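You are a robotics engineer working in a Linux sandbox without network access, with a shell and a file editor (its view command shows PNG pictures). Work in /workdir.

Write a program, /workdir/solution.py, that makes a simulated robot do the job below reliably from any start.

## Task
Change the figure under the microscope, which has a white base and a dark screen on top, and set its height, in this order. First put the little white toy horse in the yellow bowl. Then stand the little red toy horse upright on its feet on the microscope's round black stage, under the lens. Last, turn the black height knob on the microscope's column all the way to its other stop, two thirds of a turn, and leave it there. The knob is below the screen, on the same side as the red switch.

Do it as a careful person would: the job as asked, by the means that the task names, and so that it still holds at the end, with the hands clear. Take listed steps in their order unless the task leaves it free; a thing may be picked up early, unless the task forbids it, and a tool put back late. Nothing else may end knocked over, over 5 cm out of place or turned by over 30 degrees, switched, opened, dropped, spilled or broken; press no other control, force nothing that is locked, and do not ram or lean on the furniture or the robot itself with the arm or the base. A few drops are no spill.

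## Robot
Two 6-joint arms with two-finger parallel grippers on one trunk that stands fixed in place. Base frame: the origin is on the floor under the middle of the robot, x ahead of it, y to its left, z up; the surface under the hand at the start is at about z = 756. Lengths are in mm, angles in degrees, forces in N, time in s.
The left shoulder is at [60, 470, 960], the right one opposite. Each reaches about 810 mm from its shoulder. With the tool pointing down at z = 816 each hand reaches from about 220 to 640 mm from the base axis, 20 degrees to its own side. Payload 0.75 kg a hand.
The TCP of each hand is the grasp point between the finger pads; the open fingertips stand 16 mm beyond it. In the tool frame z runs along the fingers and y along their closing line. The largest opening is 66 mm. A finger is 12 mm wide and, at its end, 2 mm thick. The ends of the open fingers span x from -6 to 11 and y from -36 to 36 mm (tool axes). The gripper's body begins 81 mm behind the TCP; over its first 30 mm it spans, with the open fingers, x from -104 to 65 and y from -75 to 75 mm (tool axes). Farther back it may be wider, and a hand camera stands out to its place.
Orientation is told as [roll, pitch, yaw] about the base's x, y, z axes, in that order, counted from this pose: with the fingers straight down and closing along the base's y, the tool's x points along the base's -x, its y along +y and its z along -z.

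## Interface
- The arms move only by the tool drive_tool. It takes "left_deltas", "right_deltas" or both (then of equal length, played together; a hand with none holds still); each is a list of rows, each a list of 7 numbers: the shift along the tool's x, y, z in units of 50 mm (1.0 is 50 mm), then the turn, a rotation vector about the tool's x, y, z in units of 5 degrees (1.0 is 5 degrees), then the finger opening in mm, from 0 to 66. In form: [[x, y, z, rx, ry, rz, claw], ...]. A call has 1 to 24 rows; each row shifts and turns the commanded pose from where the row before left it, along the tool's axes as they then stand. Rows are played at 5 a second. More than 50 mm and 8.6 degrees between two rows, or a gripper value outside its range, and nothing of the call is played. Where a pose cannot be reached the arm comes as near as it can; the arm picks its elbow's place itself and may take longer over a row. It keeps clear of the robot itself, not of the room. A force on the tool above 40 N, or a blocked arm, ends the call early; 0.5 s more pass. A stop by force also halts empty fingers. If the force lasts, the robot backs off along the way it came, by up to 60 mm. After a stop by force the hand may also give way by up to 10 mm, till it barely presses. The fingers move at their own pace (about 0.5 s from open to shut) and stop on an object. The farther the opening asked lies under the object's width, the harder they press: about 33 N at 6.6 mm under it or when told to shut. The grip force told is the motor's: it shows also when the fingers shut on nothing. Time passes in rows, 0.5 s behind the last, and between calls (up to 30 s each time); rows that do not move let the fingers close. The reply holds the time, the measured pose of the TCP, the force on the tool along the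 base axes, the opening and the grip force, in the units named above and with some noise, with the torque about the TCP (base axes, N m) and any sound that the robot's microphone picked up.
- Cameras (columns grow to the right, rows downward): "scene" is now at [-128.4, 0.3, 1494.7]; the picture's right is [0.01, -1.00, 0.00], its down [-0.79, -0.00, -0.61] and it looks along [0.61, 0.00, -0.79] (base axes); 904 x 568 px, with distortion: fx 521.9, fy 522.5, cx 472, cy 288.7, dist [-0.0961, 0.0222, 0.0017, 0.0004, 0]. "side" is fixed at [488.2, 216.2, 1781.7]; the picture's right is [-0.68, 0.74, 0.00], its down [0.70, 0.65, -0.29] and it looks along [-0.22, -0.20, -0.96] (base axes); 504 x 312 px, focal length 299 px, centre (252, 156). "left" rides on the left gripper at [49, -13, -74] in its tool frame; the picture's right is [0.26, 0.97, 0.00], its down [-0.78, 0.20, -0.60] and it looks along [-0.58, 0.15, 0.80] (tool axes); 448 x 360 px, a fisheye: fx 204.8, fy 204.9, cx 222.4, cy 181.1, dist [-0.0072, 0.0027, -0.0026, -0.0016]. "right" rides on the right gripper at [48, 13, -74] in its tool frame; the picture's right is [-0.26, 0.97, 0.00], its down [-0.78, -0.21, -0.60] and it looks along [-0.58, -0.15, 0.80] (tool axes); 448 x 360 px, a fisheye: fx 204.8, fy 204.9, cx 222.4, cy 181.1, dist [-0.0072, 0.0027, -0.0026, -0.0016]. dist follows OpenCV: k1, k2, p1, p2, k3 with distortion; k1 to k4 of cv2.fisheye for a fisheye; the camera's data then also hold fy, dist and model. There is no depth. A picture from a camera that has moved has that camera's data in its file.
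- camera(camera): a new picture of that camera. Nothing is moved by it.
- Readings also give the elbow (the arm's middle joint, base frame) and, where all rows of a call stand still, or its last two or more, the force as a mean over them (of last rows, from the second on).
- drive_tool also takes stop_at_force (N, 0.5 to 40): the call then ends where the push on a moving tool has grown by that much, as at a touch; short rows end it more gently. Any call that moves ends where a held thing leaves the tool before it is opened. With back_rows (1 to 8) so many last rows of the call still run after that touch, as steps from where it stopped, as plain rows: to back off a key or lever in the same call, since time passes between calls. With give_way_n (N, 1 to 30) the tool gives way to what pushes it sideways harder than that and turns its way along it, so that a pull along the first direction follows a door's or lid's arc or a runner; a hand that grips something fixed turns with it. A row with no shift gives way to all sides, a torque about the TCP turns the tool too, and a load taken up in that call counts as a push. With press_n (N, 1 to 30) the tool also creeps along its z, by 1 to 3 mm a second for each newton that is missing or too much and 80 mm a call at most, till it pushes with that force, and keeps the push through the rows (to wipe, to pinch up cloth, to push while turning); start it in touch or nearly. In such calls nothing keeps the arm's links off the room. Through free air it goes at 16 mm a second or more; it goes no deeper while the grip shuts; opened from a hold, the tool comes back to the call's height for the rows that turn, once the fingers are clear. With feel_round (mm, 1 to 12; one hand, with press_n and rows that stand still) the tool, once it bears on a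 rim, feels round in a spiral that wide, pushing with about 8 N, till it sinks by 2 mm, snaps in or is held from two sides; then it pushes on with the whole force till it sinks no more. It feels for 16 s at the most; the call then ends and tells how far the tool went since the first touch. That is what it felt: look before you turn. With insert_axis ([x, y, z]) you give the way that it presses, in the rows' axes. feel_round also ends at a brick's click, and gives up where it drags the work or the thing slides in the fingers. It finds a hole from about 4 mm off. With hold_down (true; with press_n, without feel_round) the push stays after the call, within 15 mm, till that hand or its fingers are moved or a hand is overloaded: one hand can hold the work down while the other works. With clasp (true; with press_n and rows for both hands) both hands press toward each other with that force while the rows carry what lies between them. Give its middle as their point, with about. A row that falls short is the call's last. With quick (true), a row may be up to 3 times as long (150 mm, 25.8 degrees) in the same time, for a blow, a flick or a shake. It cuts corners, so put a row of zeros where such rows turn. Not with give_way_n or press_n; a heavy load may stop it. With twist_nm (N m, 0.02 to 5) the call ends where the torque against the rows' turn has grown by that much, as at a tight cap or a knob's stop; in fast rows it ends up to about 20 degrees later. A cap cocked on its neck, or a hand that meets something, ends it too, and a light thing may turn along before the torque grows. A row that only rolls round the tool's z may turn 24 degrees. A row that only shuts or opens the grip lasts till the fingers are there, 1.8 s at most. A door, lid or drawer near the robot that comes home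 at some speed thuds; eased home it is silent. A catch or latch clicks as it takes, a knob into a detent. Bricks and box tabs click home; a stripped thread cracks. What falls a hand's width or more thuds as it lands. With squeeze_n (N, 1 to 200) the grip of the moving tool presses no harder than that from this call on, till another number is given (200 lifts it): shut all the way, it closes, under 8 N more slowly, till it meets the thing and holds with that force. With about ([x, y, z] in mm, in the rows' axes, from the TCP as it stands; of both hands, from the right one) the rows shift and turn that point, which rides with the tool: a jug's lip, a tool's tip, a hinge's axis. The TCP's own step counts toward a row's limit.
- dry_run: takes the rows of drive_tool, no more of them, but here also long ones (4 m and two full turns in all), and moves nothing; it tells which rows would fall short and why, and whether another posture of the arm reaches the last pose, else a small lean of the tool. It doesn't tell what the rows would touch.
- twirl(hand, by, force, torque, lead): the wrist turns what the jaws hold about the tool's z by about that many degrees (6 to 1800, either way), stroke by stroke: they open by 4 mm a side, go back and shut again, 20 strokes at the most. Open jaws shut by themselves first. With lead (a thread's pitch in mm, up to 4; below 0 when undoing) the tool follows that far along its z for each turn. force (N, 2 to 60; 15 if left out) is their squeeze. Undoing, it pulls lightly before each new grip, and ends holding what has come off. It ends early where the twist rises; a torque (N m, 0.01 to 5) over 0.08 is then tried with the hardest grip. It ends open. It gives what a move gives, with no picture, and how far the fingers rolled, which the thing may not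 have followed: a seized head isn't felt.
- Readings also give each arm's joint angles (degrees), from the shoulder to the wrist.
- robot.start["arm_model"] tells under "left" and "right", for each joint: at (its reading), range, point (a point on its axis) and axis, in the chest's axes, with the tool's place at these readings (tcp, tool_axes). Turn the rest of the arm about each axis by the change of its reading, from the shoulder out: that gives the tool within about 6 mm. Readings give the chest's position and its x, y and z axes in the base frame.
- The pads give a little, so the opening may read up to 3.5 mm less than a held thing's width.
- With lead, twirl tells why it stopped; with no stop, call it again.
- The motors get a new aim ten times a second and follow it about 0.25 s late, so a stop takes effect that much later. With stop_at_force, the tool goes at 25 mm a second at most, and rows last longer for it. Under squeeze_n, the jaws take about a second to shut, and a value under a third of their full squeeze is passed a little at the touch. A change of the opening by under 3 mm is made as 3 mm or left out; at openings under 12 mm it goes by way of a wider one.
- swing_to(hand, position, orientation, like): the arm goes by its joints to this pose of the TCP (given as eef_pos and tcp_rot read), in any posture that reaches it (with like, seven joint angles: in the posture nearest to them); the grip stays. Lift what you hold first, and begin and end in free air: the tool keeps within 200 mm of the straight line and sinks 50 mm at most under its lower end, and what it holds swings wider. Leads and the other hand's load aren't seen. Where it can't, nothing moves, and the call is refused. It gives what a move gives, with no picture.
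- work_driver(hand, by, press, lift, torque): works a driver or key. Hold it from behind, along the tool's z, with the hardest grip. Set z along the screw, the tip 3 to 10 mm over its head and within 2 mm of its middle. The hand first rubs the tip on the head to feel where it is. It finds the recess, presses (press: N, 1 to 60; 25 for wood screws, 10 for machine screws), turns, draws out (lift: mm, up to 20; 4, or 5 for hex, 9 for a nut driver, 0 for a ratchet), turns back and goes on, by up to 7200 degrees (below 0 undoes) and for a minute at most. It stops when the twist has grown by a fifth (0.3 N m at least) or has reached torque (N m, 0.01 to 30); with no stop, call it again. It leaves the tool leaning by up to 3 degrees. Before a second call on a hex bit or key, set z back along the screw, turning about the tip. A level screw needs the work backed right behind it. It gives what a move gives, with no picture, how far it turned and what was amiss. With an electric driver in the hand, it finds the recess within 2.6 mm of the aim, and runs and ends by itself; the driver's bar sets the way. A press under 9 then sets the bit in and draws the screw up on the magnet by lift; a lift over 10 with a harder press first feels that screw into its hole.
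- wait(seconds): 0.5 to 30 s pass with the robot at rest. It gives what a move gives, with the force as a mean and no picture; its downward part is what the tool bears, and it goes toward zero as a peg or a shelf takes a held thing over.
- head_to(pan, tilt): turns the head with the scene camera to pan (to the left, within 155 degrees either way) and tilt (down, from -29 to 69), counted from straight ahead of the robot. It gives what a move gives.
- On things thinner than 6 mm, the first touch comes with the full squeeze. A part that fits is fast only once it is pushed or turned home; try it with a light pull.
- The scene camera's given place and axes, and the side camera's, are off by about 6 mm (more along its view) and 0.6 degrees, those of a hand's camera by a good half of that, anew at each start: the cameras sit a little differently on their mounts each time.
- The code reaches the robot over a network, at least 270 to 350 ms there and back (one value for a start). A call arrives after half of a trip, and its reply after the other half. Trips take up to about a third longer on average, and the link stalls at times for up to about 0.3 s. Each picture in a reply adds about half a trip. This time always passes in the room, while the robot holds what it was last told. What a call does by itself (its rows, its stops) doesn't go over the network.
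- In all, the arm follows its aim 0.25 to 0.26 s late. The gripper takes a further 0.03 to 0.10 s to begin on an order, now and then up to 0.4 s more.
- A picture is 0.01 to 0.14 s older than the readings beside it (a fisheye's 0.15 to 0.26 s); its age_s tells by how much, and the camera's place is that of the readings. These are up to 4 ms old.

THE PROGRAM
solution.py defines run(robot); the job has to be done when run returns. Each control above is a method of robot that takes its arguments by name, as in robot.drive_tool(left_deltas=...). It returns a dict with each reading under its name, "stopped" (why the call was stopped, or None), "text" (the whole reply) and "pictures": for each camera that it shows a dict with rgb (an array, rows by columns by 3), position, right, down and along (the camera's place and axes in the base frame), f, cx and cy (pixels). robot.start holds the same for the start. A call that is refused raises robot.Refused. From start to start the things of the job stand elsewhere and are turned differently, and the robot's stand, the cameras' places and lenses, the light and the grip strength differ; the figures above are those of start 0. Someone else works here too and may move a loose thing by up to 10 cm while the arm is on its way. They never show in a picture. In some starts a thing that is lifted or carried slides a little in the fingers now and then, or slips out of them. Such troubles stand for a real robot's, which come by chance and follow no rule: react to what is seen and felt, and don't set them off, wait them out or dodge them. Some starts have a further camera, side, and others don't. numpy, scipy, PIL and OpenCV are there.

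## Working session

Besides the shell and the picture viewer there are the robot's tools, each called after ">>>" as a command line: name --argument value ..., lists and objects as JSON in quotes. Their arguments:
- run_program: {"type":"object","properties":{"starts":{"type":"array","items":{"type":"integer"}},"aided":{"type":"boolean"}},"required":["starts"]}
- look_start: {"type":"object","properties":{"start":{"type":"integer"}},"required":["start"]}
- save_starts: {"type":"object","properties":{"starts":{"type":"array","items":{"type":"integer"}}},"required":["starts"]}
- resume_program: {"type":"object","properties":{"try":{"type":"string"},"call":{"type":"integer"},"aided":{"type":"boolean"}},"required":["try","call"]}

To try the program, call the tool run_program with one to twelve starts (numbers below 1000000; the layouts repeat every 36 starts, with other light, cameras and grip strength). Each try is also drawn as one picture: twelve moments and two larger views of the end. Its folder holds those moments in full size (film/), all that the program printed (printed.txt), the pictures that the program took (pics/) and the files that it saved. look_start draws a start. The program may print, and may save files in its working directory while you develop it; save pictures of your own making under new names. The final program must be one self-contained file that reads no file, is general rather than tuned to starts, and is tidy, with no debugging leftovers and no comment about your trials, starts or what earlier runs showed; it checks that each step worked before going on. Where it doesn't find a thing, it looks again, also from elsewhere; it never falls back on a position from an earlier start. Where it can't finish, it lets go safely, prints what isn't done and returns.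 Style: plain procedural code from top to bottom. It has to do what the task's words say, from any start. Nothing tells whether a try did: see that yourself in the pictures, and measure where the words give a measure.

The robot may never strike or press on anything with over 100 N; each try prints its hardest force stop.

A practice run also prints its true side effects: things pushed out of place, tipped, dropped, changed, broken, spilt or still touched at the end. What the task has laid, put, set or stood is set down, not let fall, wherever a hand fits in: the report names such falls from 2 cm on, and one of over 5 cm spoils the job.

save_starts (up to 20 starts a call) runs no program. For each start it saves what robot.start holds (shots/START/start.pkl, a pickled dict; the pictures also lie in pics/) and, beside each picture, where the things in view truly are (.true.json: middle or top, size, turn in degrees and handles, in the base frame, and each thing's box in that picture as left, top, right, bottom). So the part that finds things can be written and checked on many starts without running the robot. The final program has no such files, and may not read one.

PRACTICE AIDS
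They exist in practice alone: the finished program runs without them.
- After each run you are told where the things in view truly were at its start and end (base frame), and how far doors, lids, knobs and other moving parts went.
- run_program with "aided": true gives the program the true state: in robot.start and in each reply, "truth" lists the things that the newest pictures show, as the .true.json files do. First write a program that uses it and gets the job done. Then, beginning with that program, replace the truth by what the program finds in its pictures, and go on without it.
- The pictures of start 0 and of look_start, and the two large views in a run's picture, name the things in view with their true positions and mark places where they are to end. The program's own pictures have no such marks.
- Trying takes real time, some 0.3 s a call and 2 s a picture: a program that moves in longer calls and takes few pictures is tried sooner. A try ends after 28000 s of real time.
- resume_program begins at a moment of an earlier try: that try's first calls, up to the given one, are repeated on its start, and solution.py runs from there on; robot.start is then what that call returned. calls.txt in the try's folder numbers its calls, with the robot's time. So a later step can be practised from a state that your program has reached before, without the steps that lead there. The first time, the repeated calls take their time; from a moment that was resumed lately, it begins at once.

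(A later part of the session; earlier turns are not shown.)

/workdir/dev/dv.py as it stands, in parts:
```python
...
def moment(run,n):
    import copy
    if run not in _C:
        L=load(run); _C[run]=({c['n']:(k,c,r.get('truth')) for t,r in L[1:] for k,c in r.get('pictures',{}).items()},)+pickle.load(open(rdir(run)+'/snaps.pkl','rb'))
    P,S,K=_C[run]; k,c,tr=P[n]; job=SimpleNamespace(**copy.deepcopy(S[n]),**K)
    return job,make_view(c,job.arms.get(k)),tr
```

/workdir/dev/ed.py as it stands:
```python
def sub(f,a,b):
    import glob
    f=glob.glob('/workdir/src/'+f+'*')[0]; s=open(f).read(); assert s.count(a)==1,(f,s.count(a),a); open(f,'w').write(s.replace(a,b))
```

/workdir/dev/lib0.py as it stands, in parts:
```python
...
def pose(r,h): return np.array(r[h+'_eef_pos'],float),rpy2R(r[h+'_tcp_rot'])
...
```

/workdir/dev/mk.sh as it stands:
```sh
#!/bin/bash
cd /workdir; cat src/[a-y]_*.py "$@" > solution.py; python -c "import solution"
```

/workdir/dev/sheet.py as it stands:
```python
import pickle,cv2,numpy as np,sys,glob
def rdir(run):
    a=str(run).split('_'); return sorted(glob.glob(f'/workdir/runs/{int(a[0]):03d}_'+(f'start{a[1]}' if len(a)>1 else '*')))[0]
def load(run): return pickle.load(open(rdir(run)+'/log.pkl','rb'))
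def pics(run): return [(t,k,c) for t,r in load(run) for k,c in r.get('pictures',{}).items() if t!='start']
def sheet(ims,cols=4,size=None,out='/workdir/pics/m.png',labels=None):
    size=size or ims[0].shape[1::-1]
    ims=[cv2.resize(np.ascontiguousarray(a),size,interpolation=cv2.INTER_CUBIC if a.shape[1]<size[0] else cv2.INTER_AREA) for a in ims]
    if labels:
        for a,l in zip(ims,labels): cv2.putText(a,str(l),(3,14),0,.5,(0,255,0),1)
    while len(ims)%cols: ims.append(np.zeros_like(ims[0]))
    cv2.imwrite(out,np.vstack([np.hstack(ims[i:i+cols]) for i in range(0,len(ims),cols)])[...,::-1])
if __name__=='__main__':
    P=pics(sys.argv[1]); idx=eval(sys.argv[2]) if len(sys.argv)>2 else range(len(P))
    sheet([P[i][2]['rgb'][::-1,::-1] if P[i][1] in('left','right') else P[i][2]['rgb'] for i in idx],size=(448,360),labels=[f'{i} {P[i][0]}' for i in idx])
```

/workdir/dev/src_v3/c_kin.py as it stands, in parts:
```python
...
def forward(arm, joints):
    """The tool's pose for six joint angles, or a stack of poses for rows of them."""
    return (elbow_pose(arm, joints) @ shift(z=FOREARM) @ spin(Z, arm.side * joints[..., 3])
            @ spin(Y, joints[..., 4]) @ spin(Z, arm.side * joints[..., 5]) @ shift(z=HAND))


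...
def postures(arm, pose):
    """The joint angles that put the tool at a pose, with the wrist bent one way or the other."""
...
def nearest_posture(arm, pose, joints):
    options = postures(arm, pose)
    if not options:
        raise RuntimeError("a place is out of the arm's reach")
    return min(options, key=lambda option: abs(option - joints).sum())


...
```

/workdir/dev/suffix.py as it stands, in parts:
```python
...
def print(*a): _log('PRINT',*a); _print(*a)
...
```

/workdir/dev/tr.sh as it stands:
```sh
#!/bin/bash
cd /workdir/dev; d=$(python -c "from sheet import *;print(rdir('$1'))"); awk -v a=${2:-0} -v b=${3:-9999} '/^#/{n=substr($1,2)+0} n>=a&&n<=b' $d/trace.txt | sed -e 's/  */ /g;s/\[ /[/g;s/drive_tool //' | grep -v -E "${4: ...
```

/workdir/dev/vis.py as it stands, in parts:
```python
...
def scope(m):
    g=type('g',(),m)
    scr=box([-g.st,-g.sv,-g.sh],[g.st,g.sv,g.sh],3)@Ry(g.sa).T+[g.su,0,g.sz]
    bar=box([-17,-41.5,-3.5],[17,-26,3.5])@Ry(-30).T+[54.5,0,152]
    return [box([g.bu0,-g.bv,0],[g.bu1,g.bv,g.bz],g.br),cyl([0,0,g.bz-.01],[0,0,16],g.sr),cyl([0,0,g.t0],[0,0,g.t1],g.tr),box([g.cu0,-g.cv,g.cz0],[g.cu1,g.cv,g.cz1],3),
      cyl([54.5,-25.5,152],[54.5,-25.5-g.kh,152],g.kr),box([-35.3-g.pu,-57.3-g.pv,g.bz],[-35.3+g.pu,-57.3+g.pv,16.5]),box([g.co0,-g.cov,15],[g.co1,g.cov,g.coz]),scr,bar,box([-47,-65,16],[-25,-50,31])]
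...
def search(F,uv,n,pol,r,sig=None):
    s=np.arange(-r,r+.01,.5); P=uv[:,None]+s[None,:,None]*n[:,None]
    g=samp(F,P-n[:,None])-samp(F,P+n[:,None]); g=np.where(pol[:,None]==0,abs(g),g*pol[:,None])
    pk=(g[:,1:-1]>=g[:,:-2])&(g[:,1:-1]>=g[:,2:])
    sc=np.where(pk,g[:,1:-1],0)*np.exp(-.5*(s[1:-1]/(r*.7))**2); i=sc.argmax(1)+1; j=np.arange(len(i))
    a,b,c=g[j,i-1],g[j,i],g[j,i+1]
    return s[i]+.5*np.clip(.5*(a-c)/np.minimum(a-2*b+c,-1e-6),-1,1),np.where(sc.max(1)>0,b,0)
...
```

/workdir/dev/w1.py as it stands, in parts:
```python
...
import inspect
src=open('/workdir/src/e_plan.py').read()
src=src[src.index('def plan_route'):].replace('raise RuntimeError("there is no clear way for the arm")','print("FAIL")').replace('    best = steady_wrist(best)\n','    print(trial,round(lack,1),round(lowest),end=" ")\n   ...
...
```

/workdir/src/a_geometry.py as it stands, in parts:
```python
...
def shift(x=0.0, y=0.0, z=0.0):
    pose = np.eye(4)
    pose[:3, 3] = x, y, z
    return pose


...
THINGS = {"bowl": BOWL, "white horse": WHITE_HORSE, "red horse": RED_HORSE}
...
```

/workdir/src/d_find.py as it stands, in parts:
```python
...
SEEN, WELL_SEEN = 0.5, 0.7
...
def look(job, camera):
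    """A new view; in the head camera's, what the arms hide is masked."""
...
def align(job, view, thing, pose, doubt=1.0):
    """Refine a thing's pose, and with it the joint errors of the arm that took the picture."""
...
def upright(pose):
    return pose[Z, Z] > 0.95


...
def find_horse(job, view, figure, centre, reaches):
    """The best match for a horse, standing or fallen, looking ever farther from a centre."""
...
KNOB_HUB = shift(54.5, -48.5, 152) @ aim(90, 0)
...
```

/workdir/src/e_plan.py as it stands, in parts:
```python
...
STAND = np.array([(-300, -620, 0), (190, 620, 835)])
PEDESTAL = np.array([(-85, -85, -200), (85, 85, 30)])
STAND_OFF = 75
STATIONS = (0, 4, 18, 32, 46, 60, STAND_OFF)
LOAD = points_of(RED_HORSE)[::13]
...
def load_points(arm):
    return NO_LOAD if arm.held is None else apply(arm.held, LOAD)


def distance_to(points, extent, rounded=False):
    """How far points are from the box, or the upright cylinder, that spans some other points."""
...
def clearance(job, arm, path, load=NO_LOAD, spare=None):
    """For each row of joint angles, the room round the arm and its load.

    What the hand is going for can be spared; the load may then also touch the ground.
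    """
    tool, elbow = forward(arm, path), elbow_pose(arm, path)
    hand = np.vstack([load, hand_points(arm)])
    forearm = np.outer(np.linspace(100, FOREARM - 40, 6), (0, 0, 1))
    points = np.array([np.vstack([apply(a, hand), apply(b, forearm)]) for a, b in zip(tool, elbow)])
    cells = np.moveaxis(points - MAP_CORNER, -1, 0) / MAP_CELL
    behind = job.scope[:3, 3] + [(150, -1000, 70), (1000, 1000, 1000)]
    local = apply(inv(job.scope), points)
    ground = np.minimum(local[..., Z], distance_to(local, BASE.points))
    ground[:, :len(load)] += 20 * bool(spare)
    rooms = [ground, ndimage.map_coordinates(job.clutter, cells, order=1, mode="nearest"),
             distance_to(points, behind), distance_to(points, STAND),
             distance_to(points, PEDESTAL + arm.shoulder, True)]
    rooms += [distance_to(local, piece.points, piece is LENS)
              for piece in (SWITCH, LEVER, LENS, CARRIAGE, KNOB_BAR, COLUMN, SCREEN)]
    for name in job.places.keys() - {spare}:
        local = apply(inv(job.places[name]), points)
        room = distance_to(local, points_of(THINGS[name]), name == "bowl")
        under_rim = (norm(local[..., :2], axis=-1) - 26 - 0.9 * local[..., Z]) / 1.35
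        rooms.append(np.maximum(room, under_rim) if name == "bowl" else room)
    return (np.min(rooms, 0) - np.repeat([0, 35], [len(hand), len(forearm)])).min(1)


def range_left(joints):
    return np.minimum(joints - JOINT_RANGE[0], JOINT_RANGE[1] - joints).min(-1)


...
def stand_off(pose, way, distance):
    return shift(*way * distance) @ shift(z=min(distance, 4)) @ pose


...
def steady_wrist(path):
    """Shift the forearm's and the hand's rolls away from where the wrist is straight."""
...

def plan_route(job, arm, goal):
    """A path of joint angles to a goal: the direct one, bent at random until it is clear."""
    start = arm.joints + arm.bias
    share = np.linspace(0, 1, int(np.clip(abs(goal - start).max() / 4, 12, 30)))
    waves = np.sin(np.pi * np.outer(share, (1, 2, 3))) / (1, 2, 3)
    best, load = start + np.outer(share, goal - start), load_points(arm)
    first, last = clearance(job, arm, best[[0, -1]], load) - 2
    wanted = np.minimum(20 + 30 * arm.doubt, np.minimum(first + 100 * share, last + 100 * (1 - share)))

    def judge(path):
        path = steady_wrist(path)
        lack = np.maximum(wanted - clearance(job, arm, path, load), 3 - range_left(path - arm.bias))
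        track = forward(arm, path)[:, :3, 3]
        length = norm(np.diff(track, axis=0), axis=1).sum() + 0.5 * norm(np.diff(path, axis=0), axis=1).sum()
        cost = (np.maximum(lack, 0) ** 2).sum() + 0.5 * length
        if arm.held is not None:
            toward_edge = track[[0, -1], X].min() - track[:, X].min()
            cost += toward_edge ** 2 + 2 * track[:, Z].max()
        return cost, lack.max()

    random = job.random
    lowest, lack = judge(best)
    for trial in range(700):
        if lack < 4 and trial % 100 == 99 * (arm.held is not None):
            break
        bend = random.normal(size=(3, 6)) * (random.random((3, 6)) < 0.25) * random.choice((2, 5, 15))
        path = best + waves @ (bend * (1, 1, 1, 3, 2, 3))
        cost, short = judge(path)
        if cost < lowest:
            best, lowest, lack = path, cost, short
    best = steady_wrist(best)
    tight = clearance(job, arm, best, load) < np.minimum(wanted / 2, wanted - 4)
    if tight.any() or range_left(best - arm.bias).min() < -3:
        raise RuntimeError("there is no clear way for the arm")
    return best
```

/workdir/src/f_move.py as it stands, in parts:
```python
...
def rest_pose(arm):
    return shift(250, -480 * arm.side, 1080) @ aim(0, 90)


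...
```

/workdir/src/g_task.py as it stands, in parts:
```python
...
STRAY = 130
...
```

View /workdir/pics/m.png

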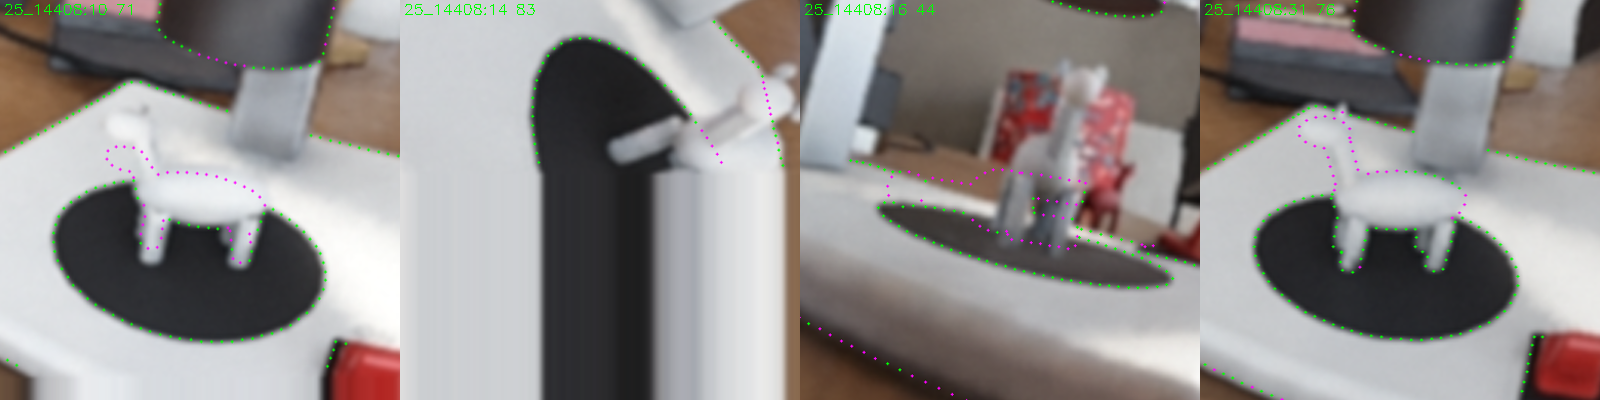

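```bash
cd /workdir/dev; ./tr.sh 25_14401 54 90 'fit|miss' | cut -c1-150; python multi.py "25_14401:54,56,58,63,66,69,77,131"
```

```text
#54 camera right pick_up<stand_red_on_stage
 BEST [471.7 -232.9 778.6] yaw -63 tilt 0 0.88
#55 glide<pick_up<stand_red_on_stage 9 t 170.7 [457.0, -256.1, 810.2] q [6 39 105 -108 -64 44] F [-1 1 -2] Mz -0.03 gap 50.9 0.1 
#56 camera right pick_up<stand_red_on_stage
#57 glide<pick_up<stand_red_on_stage 8 t 174.1 [458.1, -236.0, 787.2] q [9 42 104 -104 -61 42] F [2 1 -3] Mz 0.0 gap 50.9 0.1 
#58 camera right pick_up<stand_red_on_stage
#59 set_fingers<pick_up<stand_red_on_s 2 t 176.4 [458.1, -236.0, 787.3] q [9 42 104 -104 -61 42] F [3 1 -3] Mz 0.05 gap 34.1 0.2 {'left_mean force': [
#60 set_fingers<pick_up<stand_red_on_s 2 t 178.9 [458.1, -236.0, 787.3] q [9 42 104 -104 -61 42] F [3 1 0] Mz 0.03 gap 15.6 10.3 {'left_mean force': [
#61 glide<withdraw<pick_up<stand_red_o 5 t 180.7 [457.9, -236.3, 790.9] q [9 42 104 -105 -62 43] F [8 0 -3] Mz -0.04 gap 15.6 9.8 
#62 glide<withdraw<pick_up<stand_red_o 12 t 183.9 [458.6, -287.4, 844.9] q [2 34 106 -112 -68 47] F [4 0 -1] Mz -0.04 gap 15.6 10.0 
#63 camera right stand_red_on_stage
 HELD [470.3 -283. 835.3] yaw -84 tilt 1 in tool [3.7 0.3 9. ] 
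 choose az -16 dip 27 way [-0.9 0.3 0.2] q [74. 48. 85. 110. -71. -49.] room [11.7] 3.9 s
 route room [45 37 42 49 47 34 26 38 45 89 119 139 117 35 35] zmax 1269.0 0.8 s
#64 travel<stand_on_stage<stand_red_on 24 t 195.0 [505.4, -216.0, 1252.3] q [24 21 97 -15 -93 43] F [-17 -8 -1] Mz 0.07 gap 15.6 9.0 
#65 travel<stand_on_stage<stand_red_on 24 t 201.4 [394.7, -112.1, 1181.6] q [70 14 77 104 -84 15] F [-1 -5 2] Mz 0.04 gap 15.4 9.3 
#66 travel<stand_on_stage<stand_red_on 12 t 204.6 [380.0, -48.4, 981.8] q [73 31 83 110 -76 -20] F [1 9 0] Mz 0.07 gap 15.4 9.9 
#67 camera right travel<stand_on_stage
 route room [24 29 27 28 30 33] zmax 982.0 1.0 s
#68 travel<stand_on_stage<stand_red_on 15 t 209.8 [356.8, -62.4, 824.6] q [75 47 87 111 -73 -46] F [0 2 -1] Mz -0.04 gap 15.4 9.8 
#69 camera right stand_on_stage<stand_red_on_stage
 HELD [369.8 -55.4 821.6] yaw 169 tilt 26 in tool [2.9 0.1 7.5] 
PRINT Trouble: the horse has swung in the fingers
#70 set_fingers<back_out 2 t 214.6 [245.3, 481.4, 1085.1] q [-4 -33 115 0 98 -7] F [-1 0 2] Mz -0.0 gap 39.8 0.1 {'left_mean force': [-1.09, 1.0, 0.34
#71 set_fingers<back_out 2 t 215.8 [356.8, -62.5, 824.5] q [75 47 87 111 -73 -46] F [0 2 -2] Mz -0.02 gap 15.4 9.6 {'left_mean force': [-1.04, 0.56, -
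#72 glide<withdraw<back_out 5 t 217.6 [355.8, -64.0, 825.2] q [75 47 87 112 -73 -46] F [0 -3 -2] Mz 0.03 gap 15.4 10.1 
#73 glide<withdraw<back_out 5 t 219.5 [356.2, -62.9, 827.8] q [75 46 87 112 -73 -46] F [-1 -8 0] Mz -0.03 gap 15.4 10.2 
#74 glide<withdraw<back_out 5 t 221.3 [346.8, -61.3, 829.8] q [76 46 87 113 -74 -46] F [2 10 -3] Mz 0.05 gap 15.4 10.0 
#76 camera scene survey
#77 camera right stand_red_on_stage
 HELD [359. -54. 826.5] yaw 168 tilt 29 in tool [3.7 -0.3 6.6] 
 choose az -51 dip 34 way [-0.5 0.8 0.2] q [62. 42. 98. 134. -83. -49.] room [18.5] 4.0 s
 route room [29 31 29 54 47 32] zmax 856.0 0.7 s
#78 travel<put_on_desk<stand_red_on_st 23 t 238.1 [357.9, -204.8, 836.5] q [68 42 101 119 -86 -27] F [-1 -2 -2] Mz 0.02 gap 15.4 10.1 
#79 camera right travel<put_on_desk
 route room [45 33 28 31 33 26] zmax 835.0 0.4 s
#80 travel<put_on_desk<stand_red_on_st 15 t 243.1 [332.7, -232.4, 811.0] q [64 41 100 136 -84 -45] F [1 2 0] Mz -0.03 gap 15.4 9.8 
#81 camera right put_on_desk<stand_red_on_stage
#82 glide<put_on_desk<stand_red_on_sta 10 t 246.7 [357.6, -272.5, 799.6] q [58 40 106 131 -78 -44] F [4 5 -3] Mz 0.04 gap 15.4 9.6 
#83 camera right put_on_desk<stand_red_on_stage
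#84 glide<put_on_desk<stand_red_on_sta 7 t 249.7 [369.5, -296.8, 790.9] q [54 40 108 128 -75 -43] F [-2 -3 -2] Mz 0.02 gap 15.4 10.1 
#85 set_fingers<let_go<put_on_desk<sta 2 t 250.9 [369.5, -296.8, 790.9] q [54 40 108 128 -75 -43] F [-4 -6 0] Mz -0.02 gap 22.3 0.0 {'left_mean force'
#86 set_fingers<let_go<put_on_desk<sta 2 t 252.1 [369.5, -296.8, 790.9] q [54 40 108 128 -75 -43] F [-4 -6 -1] Mz -0.01 gap 39.4 0.0 {'left_mean force
#87 glide<withdraw<let_go<put_on_desk 5 t 253.9 [369.5, -295.9, 795.1] q [54 39 109 128 -75 -44] F [3 4 -3] Mz -0.02 gap 39.4 0.1 
#88 glide<withdraw<let_go<put_on_desk 12 t 257.1 [331.5, -233.7, 809.3] q [64 41 100 136 -84 -46] F [-2 -6 0] Mz 0.01 gap 39.4 0.1 
PRINT Trouble: the hand cannot get to the stage with this grip
#89 set_fingers<back_out 2 t 258.4 [245.3, 481.4, 1085.1] q [-4 -33 115 0 98 -7] F [0 1 0] Mz 0.04 gap 39.8 0.0 {'left_mean force': [-1.07, 0.87, 0.26
#90 set_fingers<back_out 2 t 259.7 [331.5, -233.7, 809.3] q [64 41 100 136 -84 -46] F [-4 -6 1] Mz -0.01 gap 39.4 0.1 {'left_mean force': [-1.38, 1.14
 route room [30 30 36 59 49 41 46 54 69 82 119 163 136 130 126] zmax 1080.0 1.5 sTraceback (most recent call last):
  File "/workdir/dev/multi.py", line 12, in <module>
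    t,k,c=P[n]; v=make_view(c); fs=[f for f in F if f['n']==n and f['names'][0]]
          ~^^^
KeyError: 66
```

View /workdir/pics/m.png

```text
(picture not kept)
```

```bash
cd /workdir/dev; grep -h zmax ../runs/025_*/trace.txt ../runs/019_*/trace.txt| sed 's/.*zmax //' | awk '{print int($1/20)*20}' | sort -n | uniq -c | tr '\n' ';'; python - <<'E'
import json,glob
for f in glob.glob('/workdir/shots/1/pics/*.true.json'):
    for t in json.load(open(f))['things']:
        if 'lamp' in t['name'] and 'micro' not in t['name']: print(f[-22:],t)
E
ls ../runs/025_start14401/film; python multi.py "25_14401:58,63,67,69,77,131"
```

```text
      2 820;     41 840;     50 860;     15 880;     27 900;      9 920;      9 940;      1 980;      1 1000;      2 1020;      1 1040;     23 1060;     58 1080;      3 1100;      6 1120;      6 1140;      2 1160;      1 1180;      1 1260;      1 1280;      1 1360;ics/000_side.true.json {'name': 'desk lamp arm', 'centre': [596.0, -184.0, 1292.0], 'handles': [[619.0, -380.0, 1328.0]], 'moves': 'turns', 'axis': [-1.0, 0.0, 0.0], 'pivot': [605.0, -535.0, 1224.0], 'now': 0.1, 'shut_open': [-15.0, 35.0], 'box': [66, 0, 162, 38]}
cs/000_scene.true.json {'name': 'desk lamp arm', 'centre': [596.0, -184.0, 1292.0], 'handles': [[619.0, -380.0, 1328.0]], 'moves': 'turns', 'axis': [-1.0, 0.0, 0.0], 'pivot': [605.0, -535.0, 1224.0], 'now': 0.1, 'shut_open': [-15.0, 35.0]}
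cs/000_right.true.json {'name': 'desk lamp arm', 'centre': [596.0, -184.0, 1292.0], 'handles': [[619.0, -380.0, 1328.0]], 'moves': 'turns', 'axis': [-1.0, 0.0, 0.0], 'pivot': [605.0, -535.0, 1224.0], 'now': 0.1, 'shut_open': [-15.0, 35.0], 'box': [129, 366, 365, 399]}
ics/000_left.true.json {'name': 'desk lamp arm', 'centre': [596.0, -184.0, 1292.0], 'handles': [[619.0, -380.0, 1328.0]], 'moves': 'turns', 'axis': [-1.0, 0.0, 0.0], 'pivot': [605.0, -535.0, 1224.0], 'now': 0.1, 'shut_open': [-15.0, 35.0]}
00_0s.png
01_16s.png
02_54s.png
03_80s.png
04_98s.png
05_128s.png
06_174s.png
07_221s.png
08_266s.png
09_318s.png
10_395s.png
11_449s.png
```

View /workdir/runs/025_start14401/film.png

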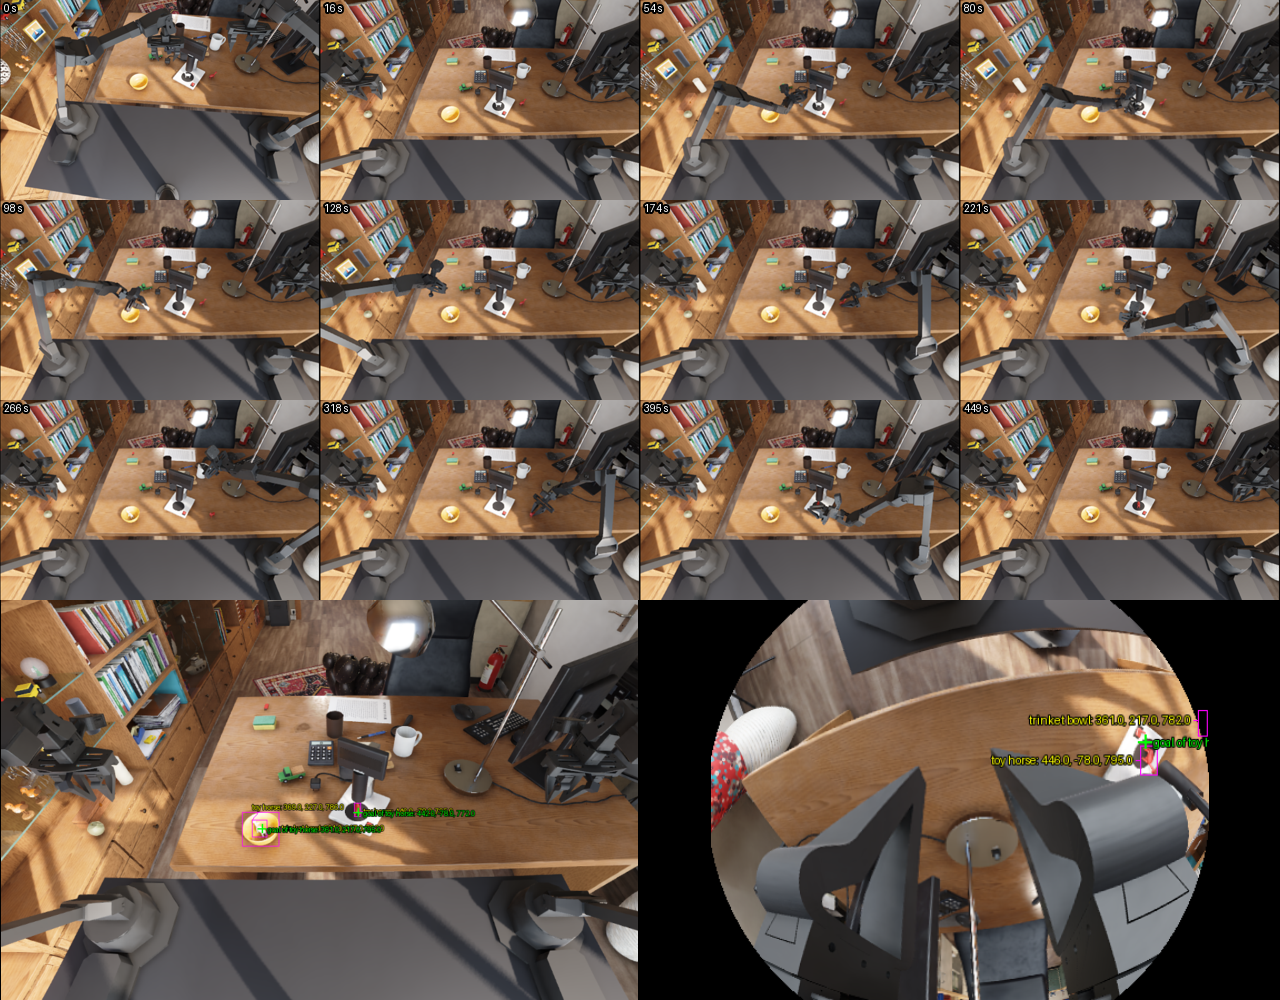

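```bash
cd /workdir/dev; cat > w2.py <<'E'
from dv import *
import re,os
from multiprocessing import Pool
cases=[]
for d in sorted(glob.glob('/workdir/runs/025_*')):
    run='25_'+d.split('start')[1]; L=open(d+'/trace.txt').read().split('\n'); cam=None; 
    for i,l in enumerate(L):
        m=re.match(r'#(\d+) camera',l)
        if m: cam=int(m.group(1))
        if 'route room' in l and 'travel' in L[i+1]:
            nx=L[i+1]
            if 'choose' in L[i-1]:
                q=np.array(re.search(r' q \[(.*?)\]',L[i-1]).group(1).split(),float); st=None
                name='left' if 'put_wh' in nx else 'right'
            elif 'park' in nx and '#' in L[i-2][:1] and ' q ' in L[i-2]:
                st=np.array(re.search(r' q \[(.*?)\]',L[i-2]).group(1).split(),float); q=None; name='left'
            elif 'park<turn' in nx: st=q=None; name='right'
            elif 'travel<turn' in nx and 'travel' not in L[i-2]: st=None;q='knob';name='right'
            else: continue
            cases.append((run,cam,name,st,q,nx.split()[2][7:20]))
def one(a):
    (run,cam,name,st,q,what),seed=a
    job,_,_=moment(run,cam); arm=job.arms[name]; job.random=np.random.default_rng(seed)
    if st is not None: arm.joints=st; arm.held=None
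    if q is None: q=postures(arm,rest_pose(arm))[0]
    elif isinstance(q,str):
        hub=job.scope@KNOB_HUB@shift(z=-3.5); arm.opening=32; q=nearest_posture(arm,stand_off(hub,-hub[:3,Z],50),np.array([0,0,0,0,-60,0]))
    t=time.process_time()
    try: p=plan_route(job,arm,q)
    except RuntimeError: return (run,cam,what,seed,None)
    tr=forward(arm,p)[:,:3,3]
    return (run,cam,what,seed,(tr[:,2].max(),tr[:,2].max()-tr[[0,-1],2].max(),norm(np.diff(tr,axis=0),axis=1).sum(),time.process_time()-t,tr[:,0].min()))
if __name__=='__main__':
    with Pool(os.cpu_count()) as P: R=P.map(one,[(c,s) for c in cases for s in range(int(sys.argv[1]))],chunksize=3)
    print(len(cases),'fails',[r[:4] for r in R if r[4] is None])
    for w in sorted({r[2] for r in R}):
        A=np.array([r[4] for r in R if r[2]==w and r[4]]); print(w,len(A),'med',np.median(A,0),'max',A.max(0),'xmin',A[:,4].min().round())
E
nproc; export OMP_NUM_THREADS=1 OPENBLAS_NUM_THREADS=1; time python w2.py 3
```

```text
2
116 fails [('25_14401', 112, 'stand_on_stag', 1)]
park<back_out 6 med [1083.7    0.   363.8    0.4  247.8] max [1194.8  114.8 1086.3    1.6  250. ] xmin 246.0
park<put_whit 36 med [1102.9   22.9  736.     0.4  250. ] max [1162.8   82.8  925.5    0.7  250. ] xmin 250.0
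park<turn_kno 36 med [1080.    0.  603.    0.  250.] max [1080.     0.   642.2    0.   250. ] xmin 250.0
peer_at<locat 78 med [1079.3    0.   592.6    0.   251.3] max [1150.4   71.8  834.     0.9  255.1] xmin 248.0
pick_up<put_w 39 med [901.2   0.  122.7   0.8 374. ] max [1213.9  325.7  942.8    2.5  463.8] xmin 294.0
pick_up<stand 39 med [864.6   0.  108.5   0.  351.5] max [932.7  77.1 381.5   0.  433.4] xmin 275.0
put_on_desk<s 3 med [849.4  20.7 199.1   0.4 349.3] max [867.4  38.7 253.5   0.4 349.3] xmin 349.0
put_white_in_ 36 med [875.7   0.  234.5   0.7 387.2] max [881.7   5.6 283.8   0.7 464.6] xmin 313.0
stand_on_stag 38 med [852.3  10.3 457.2   0.8 357.5] max [1305.7  468.1 1128.7    4.5  372.3] xmin 302.0
turn_knob 36 med [922.4  10.4 373.3   0.8 371.5] max [1021.3  109.3  929.5    5.3  433.5] xmin 325.0
real	1m40.978s
user	3m16.145s
sys	0m1.155s
```

```bash
cd /workdir/dev; cp -r ../src src_v4; python - <<'E'
from ed import sub
f='/workdir/src/e_plan.py'; s=open(f).read()
i=s.index('def plan_route')
s=s[:i]+'''def plan_route(job, arm, goal):
    """A path of joint angles to a goal: the direct one, bent at random until it is clear."""
    start, load = arm.joints + arm.bias, load_points(arm)
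    share = np.linspace(0, 1, int(np.clip(abs(goal - start).max() / 4, 12, 30)))
    waves = np.sin(np.pi * np.outer(share, (1, 2, 3))) / (1, 2, 3)
    direct = start + np.outer(share, goal - start)
    ends = forward(arm, direct[[0, -1]])[:, :3, 3]
    first, last = clearance(job, arm, direct[[0, -1]], load) - 2
    wanted = np.minimum(20 + 30 * arm.doubt, np.minimum(first + 100 * share, last + 100 * (1 - share)))

    def judge(path):
        """A path's cost, and the room that it lacks at each point. A load stays low over the desk."""
        path = steady_wrist(path)
        track = forward(arm, path)[:, :3, 3]
        lack = np.max([wanted - clearance(job, arm, path, load), 12 - 4 * range_left(path - arm.bias),
                       0.5 * (track[:, Z] - ends[:, Z].max() - 120)], axis=0).clip(0)
        length = norm(np.diff(np.c_[track, path], axis=0), axis=1).sum()
        risk = (ends[:, X].min() - track[:, X].min()) ** 2 + 2 * track[:, Z].max() if len(load) else 0
        return (lack ** 2).sum() + 0.5 * length + risk, lack

    for _ in range(4):
        best, (lowest, lack) = direct, judge(direct)
        for trial in range(500):
            if lack.max() < 4 and trial % 100 == (99 if len(load) else 0):
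                break
            bend = job.random.normal(size=(3, 6)) * (job.random.random((3, 6)) < 0.25)
            path = best + waves @ bend * (1, 1, 1, 3, 2, 3) * job.random.choice((2, 5, 15))
            cost, short = judge(path)
            if cost < lowest:
                best, lowest, lack = path, cost, short
        if np.all(lack < np.maximum(wanted / 2, 4)):
            return steady_wrist(best)
    raise RuntimeError("there is no clear way for the arm")


'''
open(f,'w').write(s)
sub('e','''    behind = job.scope[:3, 3] + [(150, -1000, 70), (1000, 1000, 1000)]
''','')
sub('e','''             distance_to(points, behind), distance_to(points, STAND),
             distance_to(points, PEDESTAL + arm.shoulder, True)]
''','''             distance_to(points, STAND), distance_to(points, PEDESTAL + arm.shoulder, True)]
    rooms += [distance_to(points, job.scope[:3, 3] + zone) for zone in (DESK_BACK, LAMP_SPACE)]
''')
sub('e','''STAND_OFF = 75
''','''# Round the microscope, the arms keep out of the desk's back and of the space where the lamp hangs.
DESK_BACK = np.array([(150, -1000, 70), (1000, 1000, 1000)])
LAMP_SPACE = np.array([(40, -140, 290), (1000, 40, 1000)])
STAND_OFF = 75
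''')
E
export OMP_NUM_THREADS=1 OPENBLAS_NUM_THREADS=1; time python w2.py 6
```

```text
116 fails []
park<back_out 12 med [1083.7    0.   294.6    0.4  247.8] max [1185.2  105.2 1044.8    1.6  250. ] xmin 246.0
park<put_whit 72 med [1102.4   22.4  736.     0.3  250. ] max [1162.8   82.8  925.5    0.7  250. ] xmin 250.0
park<turn_kno 72 med [1080.    0.  603.    0.  250.] max [1080.     0.   642.2    0.   250. ] xmin 250.0
peer_at<locat 156 med [1079.3    0.   583.4    0.   251.3] max [1150.4   71.8  834.     1.7  255.1] xmin 248.0
pick_up<put_w 78 med [904.3   2.2 169.6   0.8 360.1] max [1013.9  125.7 1058.    11.9  463.8] xmin 214.0
pick_up<stand 78 med [864.6   0.  108.5   0.  351.5] max [932.7  77.1 381.5   0.  433.4] xmin 275.0
put_on_desk<s 6 med [849.3  20.6 198.1   0.3 349.3] max [871.2  42.5 251.8   0.4 349.3] xmin 349.0
put_white_in_ 72 med [875.8   0.  234.1   0.7 387.4] max [882.5   6.3 288.7   0.8 464.6] xmin 313.0
stand_on_stag 78 med [855.9  14.9 440.1   1.5 357.2] max [ 951.   113.3 1075.1   10.3  372.3] xmin 302.0
turn_knob 72 med [931.3  19.3 407.7   0.8 367.8] max [1035.4  123.4 1476.4    3.1  433.5] xmin 120.0
real	3m43.342s
user	7m19.284s
sys	0m1.577s
```

```bash
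cd /workdir/dev; python multi.py "25_14401:63,67,69,77,83,131"
```

```text
(no output)
```

View /workdir/pics/m.png

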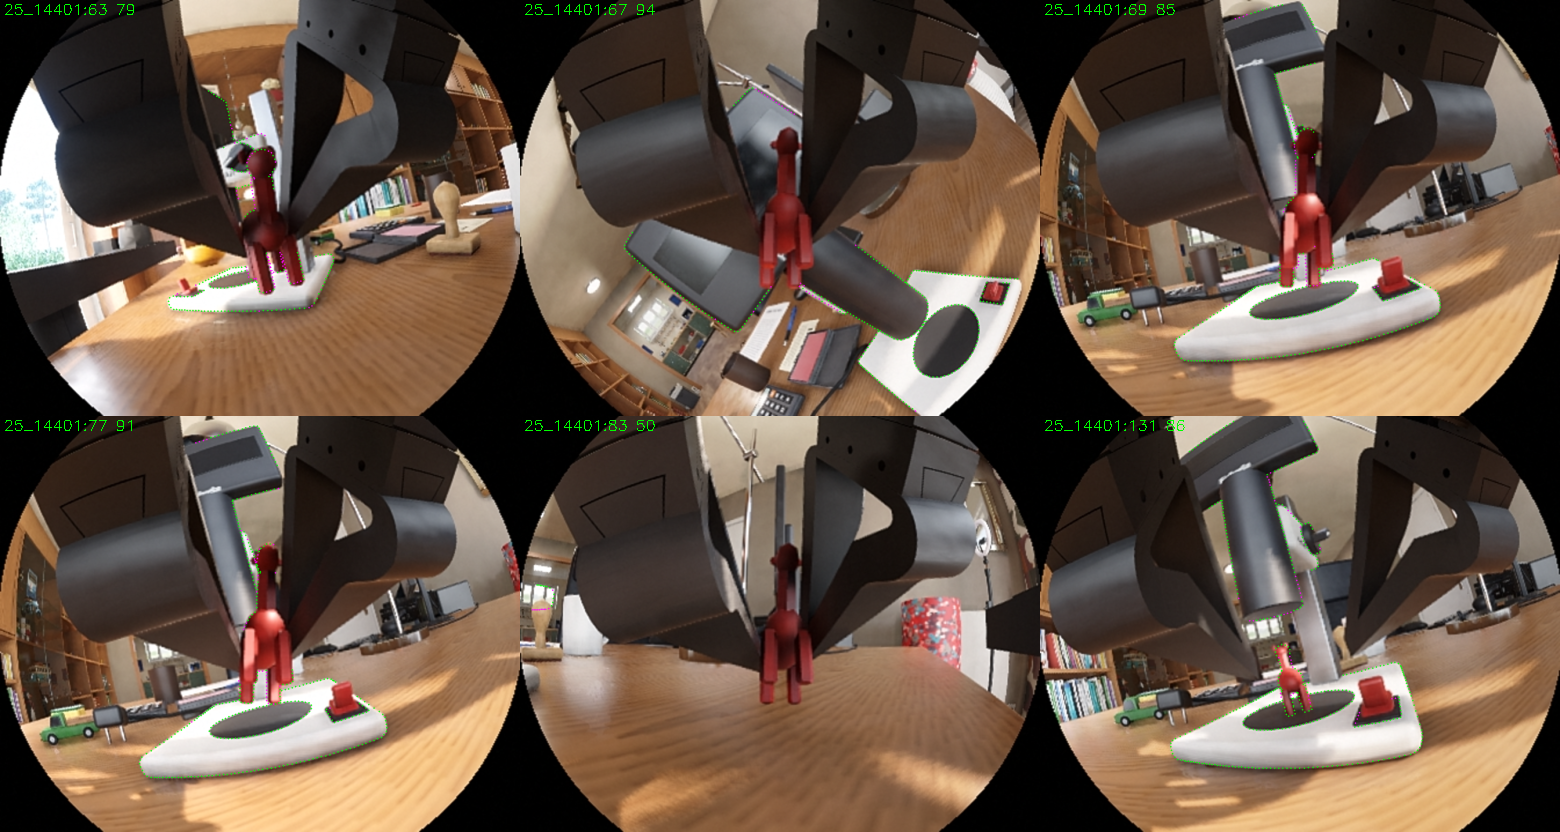

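```bash
cd /workdir/dev; python - <<'E'
from ed import sub
sub('g','''    second_opinions = [align(job, overview, figure, match.pose).support for match in matches]
    near = matches[np.argmax([2 * match.support for match in matches] + np.array(second_opinions))]
''','''    near = max(matches, key=lambda match: 2 * match.support + align(job, overview, figure, match.pose).support
               + 0.2 * (upright(last) and upright(match.pose)))
''')
sub('g','''    figure, last, overview = THINGS[arm.horse], job.places[arm.horse][:3, 3], look(job, "scene")
''','''    figure, last, overview = THINGS[arm.horse], job.places[arm.horse], look(job, "scene")
''')
sub('g','''    far = find_horse(job, overview, figure, last, (40, STRAY, 200))
    spot = far.pose[:3, 3] if far.support > SEEN else last
''','''    far = find_horse(job, overview, figure, last[:3, 3], (40, STRAY, 200))
    spot = (far.pose if far.support > SEEN else last)[:3, 3]
''')
E
cat exp.py; echo ------; cat exp2.py; echo -----; cat exp3.py
```

```text
# ---- development experiments: mishaps made by the test harness
_n=[0]
_X={}
_fol2=follow
def follow(job,arm,path,*a,**k):
    who=_sys._getframe(1).f_code.co_name
    if not _X:
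        _X['r']=np.random.default_rng(int(abs(job.robot.start['left_eef_pos'][0]*10+job.robot.start['pictures']['scene']['f']*10)))
    key=(arm.name,'drop')
    if arm.held is not None and who=='travel' and key not in _X and arm.name in _DROP:
        _X[key]=1; m=int(_X['r'].uniform(*_DROP[arm.name])*len(path))
        if m: _fol2(job,arm,path[:m])
        print('XX drop',arm.name,tool_pose(arm)[:3,3].round())
        read_arm(arm,job.robot.drive_tool(**{arm.name+'_deltas':[[0]*6+[min(66,arm.gap+20)]]*3}))
        raise RuntimeError('held thing left')
    return _fol2(job,arm,path,*a,**k)
_DROP={'left':(0,.9),'right':(0,1.05)}
------

# ---- development experiment: drop the white horse early, then collect pictures of it
def put_white_in_bowl(job):
    arm=job.arms['left']; r=np.random.default_rng(int(abs(job.robot.start['left_eef_pos'][0]*10+job.robot.start['pictures']['scene']['f']*10)))
    locate_horse(job,arm,arm.horse); pick_up(job,arm,arm.horse)
    out=tool_pose(arm); k=r.uniform(.25,.85); glide(job,arm,shift(*(k-1)*(out-arm.target)[:3,3])@out@spin(Z,r.choice([-12,12])),tolerance=5)
    arm.held=None; set_fingers(job,arm,66); glide(job,arm,out,tolerance=8); park(job,arm)
    t=[x for x in job.robot.camera(camera='scene')['truth'] if x['name']=='toy horse' and x['centre'][1]>job.scope[1,3]-110]; look(job,'scene')
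    for f in (70,0,130): peer_at(job,arm,np.array(t[0]['centre']),f)
    raise KeyboardInterrupt
_r2=run
def run(robot):
    try: _r2(robot)
    except KeyboardInterrupt: pass
-----

# ---- development experiment: the program's belief is shifted, as if a thing had been moved
_B={}
_peer=peer_at
def peer_at(job,arm,point):
    if arm.name not in _B:
        _B[arm.name]=1; r=np.random.default_rng(int(abs(job.robot.start['left_eef_pos'][0]*10))+arm.side+1)
        a=r.uniform(0,6.3); d=r.uniform(40,100)*np.array([np.cos(a),np.sin(a),0]); print('XX shift',arm.name,d.round())
        if arm.name=='right':
            fr=_sys._getframe(1); point+=d
    return _peer(job,arm,point)
```

```bash
cd /workdir; dev/mk.sh dev/suffix.py dev/exp.py
```

```text
(no output)
```

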